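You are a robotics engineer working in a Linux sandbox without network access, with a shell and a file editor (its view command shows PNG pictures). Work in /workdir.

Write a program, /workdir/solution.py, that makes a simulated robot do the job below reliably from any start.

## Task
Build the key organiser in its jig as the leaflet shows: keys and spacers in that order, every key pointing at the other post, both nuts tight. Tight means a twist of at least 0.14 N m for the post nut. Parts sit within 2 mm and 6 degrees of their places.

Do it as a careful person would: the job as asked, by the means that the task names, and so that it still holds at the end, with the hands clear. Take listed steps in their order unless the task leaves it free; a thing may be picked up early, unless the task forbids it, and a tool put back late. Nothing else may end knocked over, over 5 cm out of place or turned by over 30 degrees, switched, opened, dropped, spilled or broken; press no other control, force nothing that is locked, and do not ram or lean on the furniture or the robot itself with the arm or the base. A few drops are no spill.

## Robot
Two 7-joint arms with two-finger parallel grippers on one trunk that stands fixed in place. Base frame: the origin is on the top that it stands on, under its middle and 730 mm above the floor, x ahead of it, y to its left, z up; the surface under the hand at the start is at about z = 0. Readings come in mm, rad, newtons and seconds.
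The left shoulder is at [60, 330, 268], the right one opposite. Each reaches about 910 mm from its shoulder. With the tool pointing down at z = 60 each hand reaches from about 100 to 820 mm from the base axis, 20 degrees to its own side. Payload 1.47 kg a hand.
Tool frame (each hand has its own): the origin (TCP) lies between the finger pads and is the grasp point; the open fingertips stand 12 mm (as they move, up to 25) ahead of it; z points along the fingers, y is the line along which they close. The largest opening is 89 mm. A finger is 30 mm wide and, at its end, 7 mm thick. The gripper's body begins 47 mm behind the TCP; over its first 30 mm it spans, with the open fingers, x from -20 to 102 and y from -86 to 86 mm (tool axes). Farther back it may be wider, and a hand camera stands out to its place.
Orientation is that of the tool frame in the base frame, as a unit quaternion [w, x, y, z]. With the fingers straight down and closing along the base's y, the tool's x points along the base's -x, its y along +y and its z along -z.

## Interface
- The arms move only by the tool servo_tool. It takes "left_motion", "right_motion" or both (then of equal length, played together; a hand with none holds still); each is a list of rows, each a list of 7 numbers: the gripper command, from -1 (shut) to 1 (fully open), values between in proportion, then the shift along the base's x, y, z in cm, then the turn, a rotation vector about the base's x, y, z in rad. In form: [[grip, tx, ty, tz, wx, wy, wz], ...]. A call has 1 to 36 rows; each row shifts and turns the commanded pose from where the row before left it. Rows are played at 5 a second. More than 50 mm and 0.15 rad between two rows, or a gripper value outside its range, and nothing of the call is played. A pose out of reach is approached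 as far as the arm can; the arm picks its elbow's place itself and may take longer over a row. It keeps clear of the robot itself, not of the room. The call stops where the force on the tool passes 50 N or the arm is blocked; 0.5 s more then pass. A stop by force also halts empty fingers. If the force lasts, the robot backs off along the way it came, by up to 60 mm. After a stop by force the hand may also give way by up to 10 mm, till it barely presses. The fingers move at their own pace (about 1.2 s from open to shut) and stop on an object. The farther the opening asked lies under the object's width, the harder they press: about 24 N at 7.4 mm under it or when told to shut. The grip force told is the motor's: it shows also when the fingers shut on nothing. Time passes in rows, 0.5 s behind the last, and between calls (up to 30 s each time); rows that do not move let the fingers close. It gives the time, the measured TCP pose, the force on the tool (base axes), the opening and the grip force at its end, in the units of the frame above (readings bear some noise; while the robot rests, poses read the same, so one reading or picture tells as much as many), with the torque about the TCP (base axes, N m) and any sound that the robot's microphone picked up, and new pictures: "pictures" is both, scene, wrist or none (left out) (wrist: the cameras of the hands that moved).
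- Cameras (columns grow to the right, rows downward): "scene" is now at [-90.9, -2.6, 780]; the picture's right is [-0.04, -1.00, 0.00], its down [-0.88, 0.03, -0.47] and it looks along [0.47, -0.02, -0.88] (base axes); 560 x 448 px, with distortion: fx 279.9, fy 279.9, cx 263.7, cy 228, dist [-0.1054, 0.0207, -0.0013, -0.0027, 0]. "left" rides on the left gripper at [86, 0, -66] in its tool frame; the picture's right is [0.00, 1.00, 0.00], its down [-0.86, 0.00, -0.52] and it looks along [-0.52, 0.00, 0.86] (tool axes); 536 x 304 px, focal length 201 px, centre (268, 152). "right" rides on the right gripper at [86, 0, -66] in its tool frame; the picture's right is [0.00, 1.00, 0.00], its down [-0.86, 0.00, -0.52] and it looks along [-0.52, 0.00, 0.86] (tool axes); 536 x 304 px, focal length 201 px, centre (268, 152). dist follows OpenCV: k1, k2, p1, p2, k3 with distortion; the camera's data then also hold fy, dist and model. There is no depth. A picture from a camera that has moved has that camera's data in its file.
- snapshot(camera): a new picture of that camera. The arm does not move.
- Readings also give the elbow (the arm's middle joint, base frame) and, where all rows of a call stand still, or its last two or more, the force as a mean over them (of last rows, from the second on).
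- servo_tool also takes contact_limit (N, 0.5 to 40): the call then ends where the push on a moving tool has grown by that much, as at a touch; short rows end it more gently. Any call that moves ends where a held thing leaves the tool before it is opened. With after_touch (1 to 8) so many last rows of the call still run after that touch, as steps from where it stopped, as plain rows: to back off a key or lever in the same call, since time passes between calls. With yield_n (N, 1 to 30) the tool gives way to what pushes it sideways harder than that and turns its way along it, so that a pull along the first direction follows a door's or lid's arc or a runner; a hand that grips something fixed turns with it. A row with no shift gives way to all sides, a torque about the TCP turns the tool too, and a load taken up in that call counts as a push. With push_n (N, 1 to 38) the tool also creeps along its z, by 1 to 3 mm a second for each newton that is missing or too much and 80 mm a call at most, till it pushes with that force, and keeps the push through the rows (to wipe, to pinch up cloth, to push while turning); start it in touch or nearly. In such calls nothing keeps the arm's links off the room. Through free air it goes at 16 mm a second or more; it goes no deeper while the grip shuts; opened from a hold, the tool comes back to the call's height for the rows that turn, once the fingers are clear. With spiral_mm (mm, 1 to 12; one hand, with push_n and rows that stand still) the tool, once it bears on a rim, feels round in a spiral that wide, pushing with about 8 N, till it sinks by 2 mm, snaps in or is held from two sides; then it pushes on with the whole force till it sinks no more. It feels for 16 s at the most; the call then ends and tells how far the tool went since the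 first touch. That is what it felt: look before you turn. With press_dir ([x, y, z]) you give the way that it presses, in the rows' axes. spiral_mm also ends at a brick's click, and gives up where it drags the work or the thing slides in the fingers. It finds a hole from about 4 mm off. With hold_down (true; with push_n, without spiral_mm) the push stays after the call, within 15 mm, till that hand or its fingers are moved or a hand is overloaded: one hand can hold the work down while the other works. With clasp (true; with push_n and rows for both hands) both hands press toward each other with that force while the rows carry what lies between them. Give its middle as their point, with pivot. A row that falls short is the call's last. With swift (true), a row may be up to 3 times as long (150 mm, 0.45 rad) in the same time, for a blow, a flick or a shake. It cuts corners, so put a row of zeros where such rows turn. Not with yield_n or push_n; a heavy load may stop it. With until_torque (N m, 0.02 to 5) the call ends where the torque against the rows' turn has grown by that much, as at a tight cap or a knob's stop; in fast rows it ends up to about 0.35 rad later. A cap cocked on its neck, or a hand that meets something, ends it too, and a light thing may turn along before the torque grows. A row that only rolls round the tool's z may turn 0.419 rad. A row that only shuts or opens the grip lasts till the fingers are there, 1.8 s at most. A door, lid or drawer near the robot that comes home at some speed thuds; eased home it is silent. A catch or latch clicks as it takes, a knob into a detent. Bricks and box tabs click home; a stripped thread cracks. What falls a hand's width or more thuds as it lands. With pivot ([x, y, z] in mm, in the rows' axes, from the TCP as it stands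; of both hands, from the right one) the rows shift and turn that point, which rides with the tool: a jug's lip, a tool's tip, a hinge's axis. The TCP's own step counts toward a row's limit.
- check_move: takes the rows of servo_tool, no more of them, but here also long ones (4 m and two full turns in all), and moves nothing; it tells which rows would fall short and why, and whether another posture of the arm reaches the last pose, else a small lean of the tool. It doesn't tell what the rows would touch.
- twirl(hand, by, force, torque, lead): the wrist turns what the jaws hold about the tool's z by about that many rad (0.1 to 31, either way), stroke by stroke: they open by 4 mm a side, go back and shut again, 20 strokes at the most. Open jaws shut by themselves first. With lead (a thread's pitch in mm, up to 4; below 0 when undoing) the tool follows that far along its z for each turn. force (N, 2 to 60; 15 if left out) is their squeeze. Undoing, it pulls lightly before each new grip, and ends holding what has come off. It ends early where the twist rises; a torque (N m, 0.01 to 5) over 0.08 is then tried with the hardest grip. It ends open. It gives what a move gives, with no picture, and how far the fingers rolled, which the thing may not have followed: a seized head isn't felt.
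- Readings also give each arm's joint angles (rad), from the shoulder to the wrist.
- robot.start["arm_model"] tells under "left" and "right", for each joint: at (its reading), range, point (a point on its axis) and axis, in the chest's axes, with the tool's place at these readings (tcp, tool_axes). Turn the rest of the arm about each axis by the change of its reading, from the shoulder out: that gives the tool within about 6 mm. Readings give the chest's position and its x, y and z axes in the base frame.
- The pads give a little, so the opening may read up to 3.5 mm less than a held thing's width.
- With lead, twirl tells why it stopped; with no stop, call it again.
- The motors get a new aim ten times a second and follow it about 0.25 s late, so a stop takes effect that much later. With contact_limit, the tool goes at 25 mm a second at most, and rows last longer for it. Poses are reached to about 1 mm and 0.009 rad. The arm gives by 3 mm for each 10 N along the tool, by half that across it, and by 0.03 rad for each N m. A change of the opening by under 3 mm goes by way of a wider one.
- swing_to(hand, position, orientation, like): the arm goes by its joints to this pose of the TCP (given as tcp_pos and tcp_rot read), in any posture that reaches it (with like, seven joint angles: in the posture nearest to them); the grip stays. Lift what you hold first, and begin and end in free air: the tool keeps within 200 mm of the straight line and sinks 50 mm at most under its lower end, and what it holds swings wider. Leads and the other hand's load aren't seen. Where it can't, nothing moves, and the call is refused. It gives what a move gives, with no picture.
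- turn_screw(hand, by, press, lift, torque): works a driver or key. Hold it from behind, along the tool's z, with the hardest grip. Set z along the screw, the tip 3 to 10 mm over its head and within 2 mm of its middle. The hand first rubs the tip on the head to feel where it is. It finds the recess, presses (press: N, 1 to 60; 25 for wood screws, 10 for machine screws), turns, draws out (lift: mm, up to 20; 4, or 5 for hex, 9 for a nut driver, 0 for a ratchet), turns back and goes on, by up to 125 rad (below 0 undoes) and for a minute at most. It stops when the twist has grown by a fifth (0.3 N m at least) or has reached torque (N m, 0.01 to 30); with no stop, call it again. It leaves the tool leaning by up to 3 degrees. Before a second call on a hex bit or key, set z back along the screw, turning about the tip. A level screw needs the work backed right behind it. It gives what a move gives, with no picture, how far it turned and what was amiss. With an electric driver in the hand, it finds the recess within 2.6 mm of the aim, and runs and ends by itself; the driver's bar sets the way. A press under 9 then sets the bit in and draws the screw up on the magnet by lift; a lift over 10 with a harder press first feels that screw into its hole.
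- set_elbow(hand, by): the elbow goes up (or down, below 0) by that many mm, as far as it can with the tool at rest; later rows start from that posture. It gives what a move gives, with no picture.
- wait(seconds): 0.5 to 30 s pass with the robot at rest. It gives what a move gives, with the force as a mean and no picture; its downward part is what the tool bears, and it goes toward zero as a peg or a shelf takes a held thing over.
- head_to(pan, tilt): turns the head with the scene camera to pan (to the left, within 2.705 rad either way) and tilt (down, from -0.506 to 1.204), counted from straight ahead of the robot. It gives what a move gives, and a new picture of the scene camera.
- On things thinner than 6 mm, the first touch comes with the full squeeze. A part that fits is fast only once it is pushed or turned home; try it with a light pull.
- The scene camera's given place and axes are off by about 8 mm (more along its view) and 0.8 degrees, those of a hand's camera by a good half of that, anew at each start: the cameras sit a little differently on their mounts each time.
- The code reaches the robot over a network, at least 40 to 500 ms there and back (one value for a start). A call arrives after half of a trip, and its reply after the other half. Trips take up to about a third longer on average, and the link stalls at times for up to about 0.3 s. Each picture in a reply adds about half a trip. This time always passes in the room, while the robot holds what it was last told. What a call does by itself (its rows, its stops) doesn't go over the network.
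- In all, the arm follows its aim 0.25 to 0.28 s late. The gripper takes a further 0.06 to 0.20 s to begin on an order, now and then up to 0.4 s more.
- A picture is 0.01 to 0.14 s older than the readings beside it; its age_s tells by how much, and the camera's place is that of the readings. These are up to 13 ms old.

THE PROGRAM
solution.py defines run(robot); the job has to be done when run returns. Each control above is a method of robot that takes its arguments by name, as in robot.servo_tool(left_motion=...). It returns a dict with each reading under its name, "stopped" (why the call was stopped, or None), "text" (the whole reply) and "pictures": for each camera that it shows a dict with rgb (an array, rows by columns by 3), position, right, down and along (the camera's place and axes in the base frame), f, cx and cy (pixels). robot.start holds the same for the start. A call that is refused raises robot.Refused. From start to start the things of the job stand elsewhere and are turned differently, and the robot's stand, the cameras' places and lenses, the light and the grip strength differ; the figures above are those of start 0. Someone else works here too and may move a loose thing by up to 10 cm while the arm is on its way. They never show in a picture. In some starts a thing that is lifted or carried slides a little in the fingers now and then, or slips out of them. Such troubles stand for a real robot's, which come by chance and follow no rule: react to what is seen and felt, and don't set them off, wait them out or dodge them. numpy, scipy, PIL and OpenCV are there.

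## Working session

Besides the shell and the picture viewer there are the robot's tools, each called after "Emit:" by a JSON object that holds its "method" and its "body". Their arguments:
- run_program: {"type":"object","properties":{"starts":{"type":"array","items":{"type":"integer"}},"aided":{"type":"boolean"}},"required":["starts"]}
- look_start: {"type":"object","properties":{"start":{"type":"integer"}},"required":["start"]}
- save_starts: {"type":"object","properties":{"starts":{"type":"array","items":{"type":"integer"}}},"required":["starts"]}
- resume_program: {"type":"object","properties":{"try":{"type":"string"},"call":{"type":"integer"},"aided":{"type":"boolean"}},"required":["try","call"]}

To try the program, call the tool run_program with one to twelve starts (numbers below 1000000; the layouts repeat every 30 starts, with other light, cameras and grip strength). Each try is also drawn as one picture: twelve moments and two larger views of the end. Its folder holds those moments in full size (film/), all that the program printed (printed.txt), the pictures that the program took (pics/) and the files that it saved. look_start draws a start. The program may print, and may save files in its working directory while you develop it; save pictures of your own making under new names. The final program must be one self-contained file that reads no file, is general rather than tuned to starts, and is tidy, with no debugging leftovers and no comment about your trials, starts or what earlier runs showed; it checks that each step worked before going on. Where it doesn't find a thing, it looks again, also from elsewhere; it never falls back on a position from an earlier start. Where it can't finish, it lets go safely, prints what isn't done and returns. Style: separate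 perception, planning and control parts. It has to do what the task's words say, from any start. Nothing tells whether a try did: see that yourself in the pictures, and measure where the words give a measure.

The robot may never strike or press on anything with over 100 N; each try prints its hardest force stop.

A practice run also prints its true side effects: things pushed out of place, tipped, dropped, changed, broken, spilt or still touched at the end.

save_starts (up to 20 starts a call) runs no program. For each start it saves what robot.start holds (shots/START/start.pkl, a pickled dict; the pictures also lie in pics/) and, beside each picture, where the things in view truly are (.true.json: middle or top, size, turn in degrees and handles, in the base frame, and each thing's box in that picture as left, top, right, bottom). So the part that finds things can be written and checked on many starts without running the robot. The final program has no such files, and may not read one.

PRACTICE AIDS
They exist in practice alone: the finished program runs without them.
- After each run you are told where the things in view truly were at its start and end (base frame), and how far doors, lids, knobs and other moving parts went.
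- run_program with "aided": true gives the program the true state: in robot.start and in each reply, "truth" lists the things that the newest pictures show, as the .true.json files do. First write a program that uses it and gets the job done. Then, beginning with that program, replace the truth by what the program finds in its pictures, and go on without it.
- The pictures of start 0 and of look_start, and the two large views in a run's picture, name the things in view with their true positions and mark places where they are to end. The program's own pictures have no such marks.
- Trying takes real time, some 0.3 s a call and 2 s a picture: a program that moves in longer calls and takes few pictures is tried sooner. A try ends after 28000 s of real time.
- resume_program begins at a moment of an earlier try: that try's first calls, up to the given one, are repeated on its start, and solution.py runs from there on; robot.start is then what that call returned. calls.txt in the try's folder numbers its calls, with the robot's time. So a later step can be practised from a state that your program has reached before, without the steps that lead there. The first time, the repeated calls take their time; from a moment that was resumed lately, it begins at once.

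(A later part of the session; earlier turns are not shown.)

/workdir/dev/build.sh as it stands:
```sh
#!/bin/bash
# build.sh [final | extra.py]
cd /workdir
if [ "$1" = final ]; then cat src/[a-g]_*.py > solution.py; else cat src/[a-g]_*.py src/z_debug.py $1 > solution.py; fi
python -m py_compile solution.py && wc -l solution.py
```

Emit:
{"method": "run_program", "body": {"starts": [162,163,165,167,168,170,171,172,173], "aided": true}}

```text
start 162: the program ran to its end; ended at 1340 s after 787 calls; force stops 0; side effects: none; picture: runs/040_start162/film.png
truly, at the start (base frame, mm): house key middle [360.0, 228.0, 25.0], turned -90.0 degrees; key spacer middle [360.0, -244.0, 25.0], turned -90.0 degrees; house key middle [240.0, 128.0, 25.0], turned -90.0 degrees; key spacer middle [360.0, -299.0, 25.0], turned -90.0 degrees; house key middle [360.0, 128.0, 25.0], turned -90.0 degrees; key spacer middle [360.0, -354.0, 25.0], turned -90.0 degrees; house key middle [240.0, 228.0, 25.0], turned -90.0 degrees; key spacer middle [300.0, -271.0, 25.0], turned -90.0 degrees; house key middle [300.0, 178.0, 25.0], turned -90.0 degrees; key spacer middle [300.0, -326.0, 25.0], turned -90.0 degrees; organiser cover middle [205.0, -54.0, 25.0], turned -90.0 degrees; post nut middle [152.0, -269.0, 20.0], turned 161.0 degrees; post nut middle [196.0, -297.0, 20.0], turned -83.0 degrees; key organiser leaflet middle [576.0, 27.0, 133.0], turned -92.0 degrees; organiser back middle [295.0, -71.0, 52.0], turned -90.0 degrees; key organiser work board middle [300.0, -54.0, 19.0], turned -90.0 degrees
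truly, at the end (base frame, mm): key spacer middle [295.0, -22.0, 45.0], turned -91.0 degrees; organiser cover middle [296.0, -53.0, 61.0], turned -90.0 degrees; post nut middle [295.0, -22.0, 68.0], turned -119.0 degrees; post nut middle [295.0, -86.0, 68.0], turned -22.0 degrees; organiser back middle [295.0, -71.0, 51.0], turned -90.0 degrees; key organiser work board middle [300.0, -54.0, 19.0], turned -90.0 degrees; key organiser leaflet middle [576.0, 27.0, 133.0], turned -92.0 degrees; label feeder middle [196.0, 761.0, 38.0], turned -90.0 degrees
key [0.0, 14.0, 41.0] -89; spacer [1.0, -32.0, 41.0] -90; key [1.0, -13.0, 45.0] 91; spacer [0.0, 32.0, 45.0] -91; key [0.0, 14.0, 49.0] -89; spacer [1.0, -31.0, 49.0] -91; key [1.0, -14.0, 53.0] 88; spacer [0.0, 32.0, 53.0] -90; key [1.0, 14.0, 57.0] -89; spacer [0.0, -31.0, 57.0] -92; cover [1.0, 1.0, 61.0] -90
nut [-18.0] -> [-22.0] took 0.15: True
nut [-119.0] -> [-119.0] took 0.15: True

start 163: the program ran to its end; ended at 1283 s after 652 calls; force stops 0; side effects: none; picture: runs/040_start163/film.png
truly, at the start (base frame, mm): house key middle [410.0, 328.0, 25.0], turned -90.0 degrees; key spacer middle [410.0, -144.0, 25.0], turned -90.0 degrees; house key middle [290.0, 228.0, 25.0], turned -90.0 degrees; key spacer middle [410.0, -199.0, 25.0], turned -90.0 degrees; house key middle [410.0, 228.0, 25.0], turned -90.0 degrees; key spacer middle [410.0, -254.0, 25.0], turned -90.0 degrees; house key middle [290.0, 328.0, 25.0], turned -90.0 degrees; key spacer middle [350.0, -171.0, 25.0], turned -90.0 degrees; house key middle [350.0, 278.0, 25.0], turned -90.0 degrees; key spacer middle [350.0, -226.0, 25.0], turned -90.0 degrees; organiser cover middle [255.0, 46.0, 25.0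], turned -90.0 degrees; post nut middle [245.0, -129.0, 20.0], turned -103.0 degrees; post nut middle [187.0, -228.0, 10.0], turned 89.0 degrees; organiser back middle [345.0, 29.0, 52.0], turned -90.0 degrees; key organiser work board middle [350.0, 46.0, 19.0], turned -90.0 degrees; key organiser leaflet middle [625.0, 65.0, 133.0], turned -91.0 degrees
truly, at the end (base frame, mm): key spacer middle [345.0, 78.0, 45.0], turned -90.0 degrees; organiser cover middle [345.0, 46.0, 61.0], turned -90.0 degrees; post nut middle [345.0, 14.0, 68.0], turned -132.0 degrees; post nut middle [345.0, 78.0, 68.0], turned 111.0 degrees; organiser back middle [345.0, 29.0, 51.0], turned -90.0 degrees; key organiser work board middle [350.0, 46.0, 19.0], turned -90.0 degrees; key organiser leaflet middle [625.0, 65.0, 133.0], turned -91.0 degrees
key [0.0, 14.0, 41.0] -89; spacer [0.0, -33.0, 41.0] -89; key [0.0, -15.0, 45.0] 90; spacer [0.0, 31.0, 45.0] -90; key [0.0, 14.0, 49.0] -89; spacer [0.0, -33.0, 49.0] -90; key [0.0, -14.0, 53.0] 90; spacer [0.0, 31.0, 53.0] -91; key [0.0, 13.0, 57.0] -89; spacer [0.0, -33.0, 57.0] -90; cover [0.0, -1.0, 61.0] -90
nut [-131.0] -> [-132.0] took 0.15: True
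nut [112.0] -> [111.0] took 0.15: True

start 165: the program ran to its end; ended at 1210 s after 670 calls; force stops 0; side effects: none; picture: runs/040_start165/film.png
truly, at the start (base frame, mm): house key middle [360.0, 278.0, 25.0], turned -90.0 degrees; key spacer middle [360.0, -194.0, 25.0], turned -90.0 degrees; house key middle [240.0, 178.0, 25.0], turned -90.0 degrees; key spacer middle [360.0, -249.0, 25.0], turned -90.0 degrees; house key middle [360.0, 178.0, 25.0], turned -90.0 degrees; key spacer middle [360.0, -304.0, 25.0], turned -90.0 degrees; house key middle [240.0, 278.0, 25.0], turned -90.0 degrees; key spacer middle [300.0, -221.0, 25.0], turned -90.0 degrees; house key middle [300.0, 228.0, 25.0], turned -90.0 degrees; key spacer middle [300.0, -276.0, 25.0], turned -90.0 degrees; organiser cover middle [205.0, -4.0, 25.0], turned -90.0 degrees; post nut middle [277.0, -146.0, 20.0], turned 96.0 degrees; post nut middle [152.0, -244.0, 20.0], turned 62.0 degrees; key organiser leaflet middle [584.0, 12.0, 133.0], turned -92.0 degrees; organiser back middle [295.0, -21.0, 52.0], turned -90.0 degrees; key organiser work board middle [300.0, -4.0, 19.0], turned -90.0 degrees
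truly, at the end (base frame, mm): key spacer middle [294.0, 29.0, 45.0], turned -91.0 degrees; organiser cover middle [295.0, -4.0, 61.0], turned -89.0 degrees; post nut middle [295.0, -36.0, 68.0], turned 61.0 degrees; post nut middle [295.0, 28.0, 68.0], turned 100.0 degrees; organiser back middle [295.0, -21.0, 51.0], turned -89.0 degrees; key organiser work board middle [300.0, -4.0, 19.0], turned -90.0 degrees; key organiser leaflet middle [584.0, 12.0, 133.0], turned -92.0 degrees; label feeder middle [196.0, 811.0, 38.0], turned -90.0 degrees
key [0.0, 14.0, 41.0] -89; spacer [1.0, -32.0, 41.0] -90; key [1.0, -14.0, 45.0] 89; spacer [0.0, 32.0, 45.0] -92; key [0.0, 14.0, 49.0] -89; spacer [1.0, -32.0, 49.0] -90; key [1.0, -14.0, 53.0] 90; spacer [0.0, 32.0, 53.0] -88; key [0.0, 13.0, 57.0] -89; spacer [0.0, -33.0, 57.0] -90; cover [0.0, -1.0, 61.0] -89
nut [61.0] -> [61.0] took 0.15: True
nut [99.0] -> [100.0] took 0.15: True

start 167: the program ran to its end; ended at 1133 s after 619 calls; force stops 0; side effects: none; picture: runs/040_start167/film.png
truly, at the start (base frame, mm): house key middle [410.0, 228.0, 25.0], turned -90.0 degrees; key spacer middle [410.0, -244.0, 25.0], turned -90.0 degrees; house key middle [290.0, 128.0, 25.0], turned -90.0 degrees; key spacer middle [410.0, -299.0, 25.0], turned -90.0 degrees; house key middle [410.0, 128.0, 25.0], turned -90.0 degrees; key spacer middle [410.0, -354.0, 25.0], turned -90.0 degrees; house key middle [290.0, 228.0, 25.0], turned -90.0 degrees; key spacer middle [350.0, -271.0, 25.0], turned -90.0 degrees; house key middle [350.0, 178.0, 25.0], turned -90.0 degrees; key spacer middle [350.0, -326.0, 25.0], turned -90.0 degrees; organiser cover middle [255.0, -54.0, 25.0], turned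 -90.0 degrees; post nut middle [259.0, -157.0, 20.0], turned -54.0 degrees; post nut middle [236.0, -306.0, 20.0], turned 45.0 degrees; organiser back middle [345.0, -71.0, 52.0], turned -90.0 degrees; key organiser work board middle [350.0, -54.0, 19.0], turned -90.0 degrees; key organiser leaflet middle [628.0, -86.0, 133.0], turned -89.0 degrees
truly, at the end (base frame, mm): key spacer middle [345.0, -22.0, 45.0], turned -90.0 degrees; organiser cover middle [346.0, -54.0, 61.0], turned -90.0 degrees; post nut middle [345.0, -22.0, 68.0], turned -82.0 degrees; post nut middle [345.0, -86.0, 68.0], turned 3.0 degrees; organiser back middle [345.0, -71.0, 51.0], turned -89.0 degrees; key organiser work board middle [350.0, -54.0, 19.0], turned -90.0 degrees; key organiser leaflet middle [628.0, -86.0, 133.0], turned -89.0 degrees; label feeder middle [246.0, 761.0, 38.0], turned -90.0 degrees; key fob box middle [30.0, 724.0, 11.0], turned 1.0 degrees
nut on the far post (layer 7): the fingers did not get it
key [0.0, 15.0, 41.0] -89; spacer [0.0, -32.0, 41.0] -90; key [1.0, -14.0, 45.0] 91; spacer [0.0, 32.0, 45.0] -90; key [0.0, 14.0, 49.0] -89; spacer [1.0, -31.0, 49.0] -91; key [0.0, -14.0, 53.0] 90; spacer [0.0, 32.0, 53.0] -88; key [0.0, 14.0, 57.0] -89; spacer [1.0, -31.0, 57.0] -92; cover [1.0, 0.0, 61.0] -90
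nut [3.0] -> [2.0] took 0.15: True
nut [-83.0] -> [-82.0] took 0.15: True

start 168: the program ran to its end; ended at 1296 s after 618 calls; force stops 0; side effects: none; picture: runs/040_start168/film.png
truly, at the start (base frame, mm): house key middle [360.0, 228.0, 25.0], turned -90.0 degrees; key spacer middle [360.0, -244.0, 25.0], turned -90.0 degrees; house key middle [240.0, 128.0, 25.0], turned -90.0 degrees; key spacer middle [360.0, -299.0, 25.0], turned -90.0 degrees; house key middle [360.0, 128.0, 25.0], turned -90.0 degrees; key spacer middle [360.0, -354.0, 25.0], turned -90.0 degrees; house key middle [240.0, 228.0, 25.0], turned -90.0 degrees; key spacer middle [300.0, -271.0, 25.0], turned -90.0 degrees; house key middle [300.0, 178.0, 25.0], turned -90.0 degrees; key spacer middle [300.0, -326.0, 25.0], turned -90.0 degrees; organiser cover middle [205.0, -54.0, 25.0], turned -90.0 degrees; post nut middle [283.0, -169.0, 20.0], turned -8.0 degrees; post nut middle [257.0, -305.0, 20.0], turned 137.0 degrees; key organiser leaflet middle [576.0, 17.0, 133.0], turned -91.0 degrees; organiser back middle [295.0, -71.0, 52.0], turned -90.0 degrees; key organiser work board middle [300.0, -54.0, 19.0], turned -90.0 degrees
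truly, at the end (base frame, mm): key spacer middle [295.0, -22.0, 45.0], turned -91.0 degrees; organiser cover middle [295.0, -54.0, 61.0], turned -90.0 degrees; post nut middle [295.0, -86.0, 68.0], turned -44.0 degrees; post nut middle [295.0, -22.0, 68.0], turned 100.0 degrees; organiser back middle [295.0, -71.0, 51.0], turned -89.0 degrees; key organiser work board middle [300.0, -54.0, 19.0], turned -90.0 degrees; key organiser leaflet middle [576.0, 17.0, 133.0], turned -91.0 degrees; label feeder middle [196.0, 761.0, 38.0], turned -90.0 degrees
key [0.0, 15.0, 41.0] -89; spacer [1.0, -31.0, 41.0] -89; key [1.0, -14.0, 45.0] 92; spacer [0.0, 32.0, 45.0] -91; key [0.0, 15.0, 49.0] -89; spacer [1.0, -31.0, 49.0] -88; key [1.0, -13.0, 53.0] 89; spacer [-1.0, 32.0, 53.0] -91; key [0.0, 14.0, 57.0] -89; spacer [1.0, -32.0, 57.0] -124; cover [0.0, 0.0, 61.0] -90
nut [-44.0] -> [-45.0] took 0.15: True
nut [100.0] -> [100.0] took 0.15: True

start 170: the program ran to its end; ended at 1140 s after 570 calls; force stops 0; side effects: none; picture: runs/040_start170/film.png
truly, at the start (base frame, mm): house key middle [410.0, 228.0, 25.0], turned -90.0 degrees; key spacer middle [410.0, -244.0, 25.0], turned -90.0 degrees; house key middle [290.0, 128.0, 25.0], turned -90.0 degrees; key spacer middle [410.0, -299.0, 25.0], turned -90.0 degrees; house key middle [410.0, 128.0, 25.0], turned -90.0 degrees; key spacer middle [410.0, -354.0, 25.0], turned -90.0 degrees; house key middle [290.0, 228.0, 25.0], turned -90.0 degrees; key spacer middle [350.0, -271.0, 25.0], turned -90.0 degrees; house key middle [350.0, 178.0, 25.0], turned -90.0 degrees; key spacer middle [350.0, -326.0, 25.0], turned -90.0 degrees; organiser cover middle [255.0, -54.0, 25.0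], turned -90.0 degrees; post nut middle [332.0, -221.0, 20.0], turned -106.0 degrees; post nut middle [262.0, -312.0, 20.0], turned -79.0 degrees; organiser back middle [345.0, -71.0, 52.0], turned -90.0 degrees; key organiser work board middle [350.0, -54.0, 19.0], turned -90.0 degrees; key organiser leaflet middle [625.0, -100.0, 133.0], turned -90.0 degrees
truly, at the end (base frame, mm): key spacer middle [345.0, -22.0, 45.0], turned -92.0 degrees; organiser cover middle [345.0, -54.0, 61.0], turned -90.0 degrees; post nut middle [345.0, -86.0, 68.0], turned -124.0 degrees; post nut middle [345.0, -22.0, 68.0], turned -108.0 degrees; organiser back middle [345.0, -71.0, 51.0], turned -90.0 degrees; key organiser work board middle [350.0, -54.0, 19.0], turned -90.0 degrees; key organiser leaflet middle [625.0, -100.0, 133.0], turned -90.0 degrees; label feeder middle [246.0, 761.0, 38.0], turned -90.0 degrees; key fob box middle [30.0, 724.0, 11.0], turned 1.0 degrees
key [0.0, 14.0, 41.0] -89; spacer [1.0, -32.0, 41.0] -90; key [1.0, -15.0, 45.0] 91; spacer [-1.0, 31.0, 45.0] -91; key [0.0, 14.0, 49.0] -89; spacer [1.0, -33.0, 49.0] -90; key [1.0, -14.0, 53.0] 90; spacer [-1.0, 31.0, 53.0] -89; key [0.0, 14.0, 57.0] -89; spacer [0.0, -32.0, 57.0] -89; cover [0.0, -1.0, 61.0] -90
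nut [-124.0] -> [-124.0] took 0.15: True
nut [-107.0] -> [-108.0] took 0.15: True

start 171: the program ran to its end; ended at 1093 s after 584 calls; force stops 0; side effects: none; picture: runs/040_start171/film.png
truly, at the start (base frame, mm): house key middle [360.0, 278.0, 25.0], turned -90.0 degrees; key spacer middle [360.0, -194.0, 25.0], turned -90.0 degrees; house key middle [240.0, 178.0, 25.0], turned -90.0 degrees; key spacer middle [360.0, -249.0, 25.0], turned -90.0 degrees; house key middle [360.0, 178.0, 25.0], turned -90.0 degrees; key spacer middle [360.0, -304.0, 25.0], turned -90.0 degrees; house key middle [240.0, 278.0, 25.0], turned -90.0 degrees; key spacer middle [300.0, -221.0, 25.0], turned -90.0 degrees; house key middle [300.0, 228.0, 25.0], turned -90.0 degrees; key spacer middle [300.0, -276.0, 25.0], turned -90.0 degrees; organiser cover middle [205.0, -4.0, 25.0], turned -90.0 degrees; post nut middle [198.0, -125.0, 20.0], turned -23.0 degrees; post nut middle [211.0, -241.0, 20.0], turned -180.0 degrees; organiser back middle [295.0, -21.0, 52.0], turned -90.0 degrees; key organiser leaflet middle [581.0, -55.0, 133.0], turned -92.0 degrees; key organiser work board middle [300.0, -4.0, 19.0], turned -90.0 degrees
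truly, at the end (base frame, mm): key spacer middle [295.0, 29.0, 45.0], turned -93.0 degrees; organiser cover middle [296.0, -3.0, 61.0], turned -91.0 degrees; post nut middle [295.0, 28.0, 68.0], turned -54.0 degrees; post nut middle [295.0, -36.0, 68.0], turned 143.0 degrees; organiser back middle [295.0, -21.0, 51.0], turned -90.0 degrees; key organiser work board middle [300.0, -4.0, 19.0], turned -90.0 degrees; key organiser leaflet middle [581.0, -55.0, 133.0], turned -92.0 degrees; label feeder middle [196.0, 811.0, 38.0], turned -90.0 degrees
key [0.0, 15.0, 41.0] -92; spacer [0.0, -31.0, 41.0] -90; key [0.0, -13.0, 45.0] 90; spacer [0.0, 32.0, 45.0] -94; key [0.0, 14.0, 49.0] -91; spacer [0.0, -32.0, 49.0] -90; key [0.0, -13.0, 53.0] 90; spacer [0.0, 33.0, 53.0] -92; key [0.0, 14.0, 57.0] -91; spacer [0.0, -32.0, 57.0] -91; cover [0.0, 0.0, 61.0] -91
nut [142.0] -> [142.0] took 0.15: True
nut [-54.0] -> [-54.0] took 0.15: True

start 172: the program ran to its end; ended at 1230 s after 696 calls; force stops 0; side effects: none; picture: runs/040_start172/film.png
truly, at the start (base frame, mm): house key middle [360.0, 278.0, 25.0], turned -90.0 degrees; key spacer middle [360.0, -194.0, 25.0], turned -90.0 degrees; house key middle [240.0, 178.0, 25.0], turned -90.0 degrees; key spacer middle [360.0, -249.0, 25.0], turned -90.0 degrees; house key middle [360.0, 178.0, 25.0], turned -90.0 degrees; key spacer middle [360.0, -304.0, 25.0], turned -90.0 degrees; house key middle [240.0, 278.0, 25.0], turned -90.0 degrees; key spacer middle [300.0, -221.0, 25.0], turned -90.0 degrees; house key middle [300.0, 228.0, 25.0], turned -90.0 degrees; key spacer middle [300.0, -276.0, 25.0], turned -90.0 degrees; organiser cover middle [205.0, -4.0, 25.0], turned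 -90.0 degrees; post nut middle [259.0, -189.0, 20.0], turned -131.0 degrees; post nut middle [176.0, -250.0, 20.0], turned -162.0 degrees; key organiser leaflet middle [574.0, 6.0, 133.0], turned -90.0 degrees; organiser back middle [295.0, -21.0, 52.0], turned -90.0 degrees; key organiser work board middle [300.0, -4.0, 19.0], turned -90.0 degrees
truly, at the end (base frame, mm): key spacer middle [294.0, 28.0, 45.0], turned -91.0 degrees; organiser cover middle [296.0, -4.0, 61.0], turned -90.0 degrees; post nut middle [295.0, -36.0, 68.0], turned -163.0 degrees; post nut middle [295.0, 28.0, 68.0], turned -67.0 degrees; organiser back middle [295.0, -21.0, 51.0], turned -89.0 degrees; key organiser work board middle [300.0, -4.0, 19.0], turned -90.0 degrees; key organiser leaflet middle [574.0, 6.0, 133.0], turned -90.0 degrees; label feeder middle [196.0, 811.0, 38.0], turned -90.0 degrees
the key has slid in the fingers
key [0.0, 15.0, 41.0] -89; spacer [0.0, -32.0, 41.0] -90; key [0.0, -14.0, 45.0] 90; spacer [0.0, 32.0, 45.0] -91; key [0.0, 15.0, 49.0] -89; spacer [1.0, -31.0, 49.0] -92; key [0.0, -14.0, 53.0] 90; spacer [0.0, 32.0, 53.0] -92; key [0.0, 15.0, 57.0] -90; spacer [0.0, -31.0, 57.0] -91; cover [1.0, 0.0, 61.0] -90
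nut [-161.0] -> [-163.0] took 0.15: True
nut [-67.0] -> [-67.0] took 0.15: True

start 173: the program ran to its end; ended at 1214 s after 680 calls; force stops 0; side effects: none; picture: runs/040_start173/film.png
truly, at the start (base frame, mm): house key middle [410.0, 278.0, 25.0], turned -90.0 degrees; key spacer middle [410.0, -194.0, 25.0], turned -90.0 degrees; house key middle [290.0, 178.0, 25.0], turned -90.0 degrees; key spacer middle [410.0, -249.0, 25.0], turned -90.0 degrees; house key middle [410.0, 178.0, 25.0], turned -90.0 degrees; key spacer middle [410.0, -304.0, 25.0], turned -90.0 degrees; house key middle [290.0, 278.0, 25.0], turned -90.0 degrees; key spacer middle [350.0, -221.0, 25.0], turned -90.0 degrees; house key middle [350.0, 228.0, 25.0], turned -90.0 degrees; key spacer middle [350.0, -276.0, 25.0], turned -90.0 degrees; organiser cover middle [255.0, -4.0, 25.0], turned -90.0 degrees; post nut middle [222.0, -233.0, 20.0], turned -143.0 degrees; post nut middle [207.0, -297.0, 20.0], turned 33.0 degrees; organiser back middle [345.0, -21.0, 52.0], turned -90.0 degrees; key organiser work board middle [350.0, -4.0, 19.0], turned -90.0 degrees; key organiser leaflet middle [633.0, -3.0, 133.0], turned -90.0 degrees
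truly, at the end (base frame, mm): key spacer middle [345.0, 28.0, 45.0], turned -91.0 degrees; organiser cover middle [345.0, -4.0, 61.0], turned -90.0 degrees; post nut middle [345.0, -36.0, 68.0], turned 168.0 degrees; post nut middle [345.0, 28.0, 68.0], turned 93.0 degrees; organiser back middle [345.0, -21.0, 51.0], turned -90.0 degrees; key organiser work board middle [350.0, -4.0, 19.0], turned -90.0 degrees; key organiser leaflet middle [633.0, -3.0, 133.0], turned -90.0 degrees; label feeder middle [246.0, 811.0, 38.0], turned -90.0 degrees
key [0.0, 14.0, 41.0] -90; spacer [0.0, -31.0, 41.0] -90; key [0.0, -13.0, 45.0] 90; spacer [0.0, 32.0, 45.0] -91; key [0.0, 15.0, 49.0] -89; spacer [0.0, -31.0, 49.0] -91; key [0.0, -14.0, 53.0] 89; spacer [0.0, 33.0, 53.0] -90; key [0.0, 14.0, 57.0] -89; spacer [0.0, -32.0, 57.0] -90; cover [0.0, 0.0, 61.0] -90
nut [168.0] -> [168.0] took 0.15: True
nut [93.0] -> [93.0] took 0.15: True
```

```bash
cd /workdir && dev/build.sh final && md5sum solution.py /tmp/final_v1.py runs/034_start162/solution.py
```

```text
1930 solution.py
7af926c8e8cd098fa5cda1a0acb89cb4  solution.py
7af926c8e8cd098fa5cda1a0acb89cb4  /tmp/final_v1.py
7af926c8e8cd098fa5cda1a0acb89cb4  runs/034_start162/solution.py
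```

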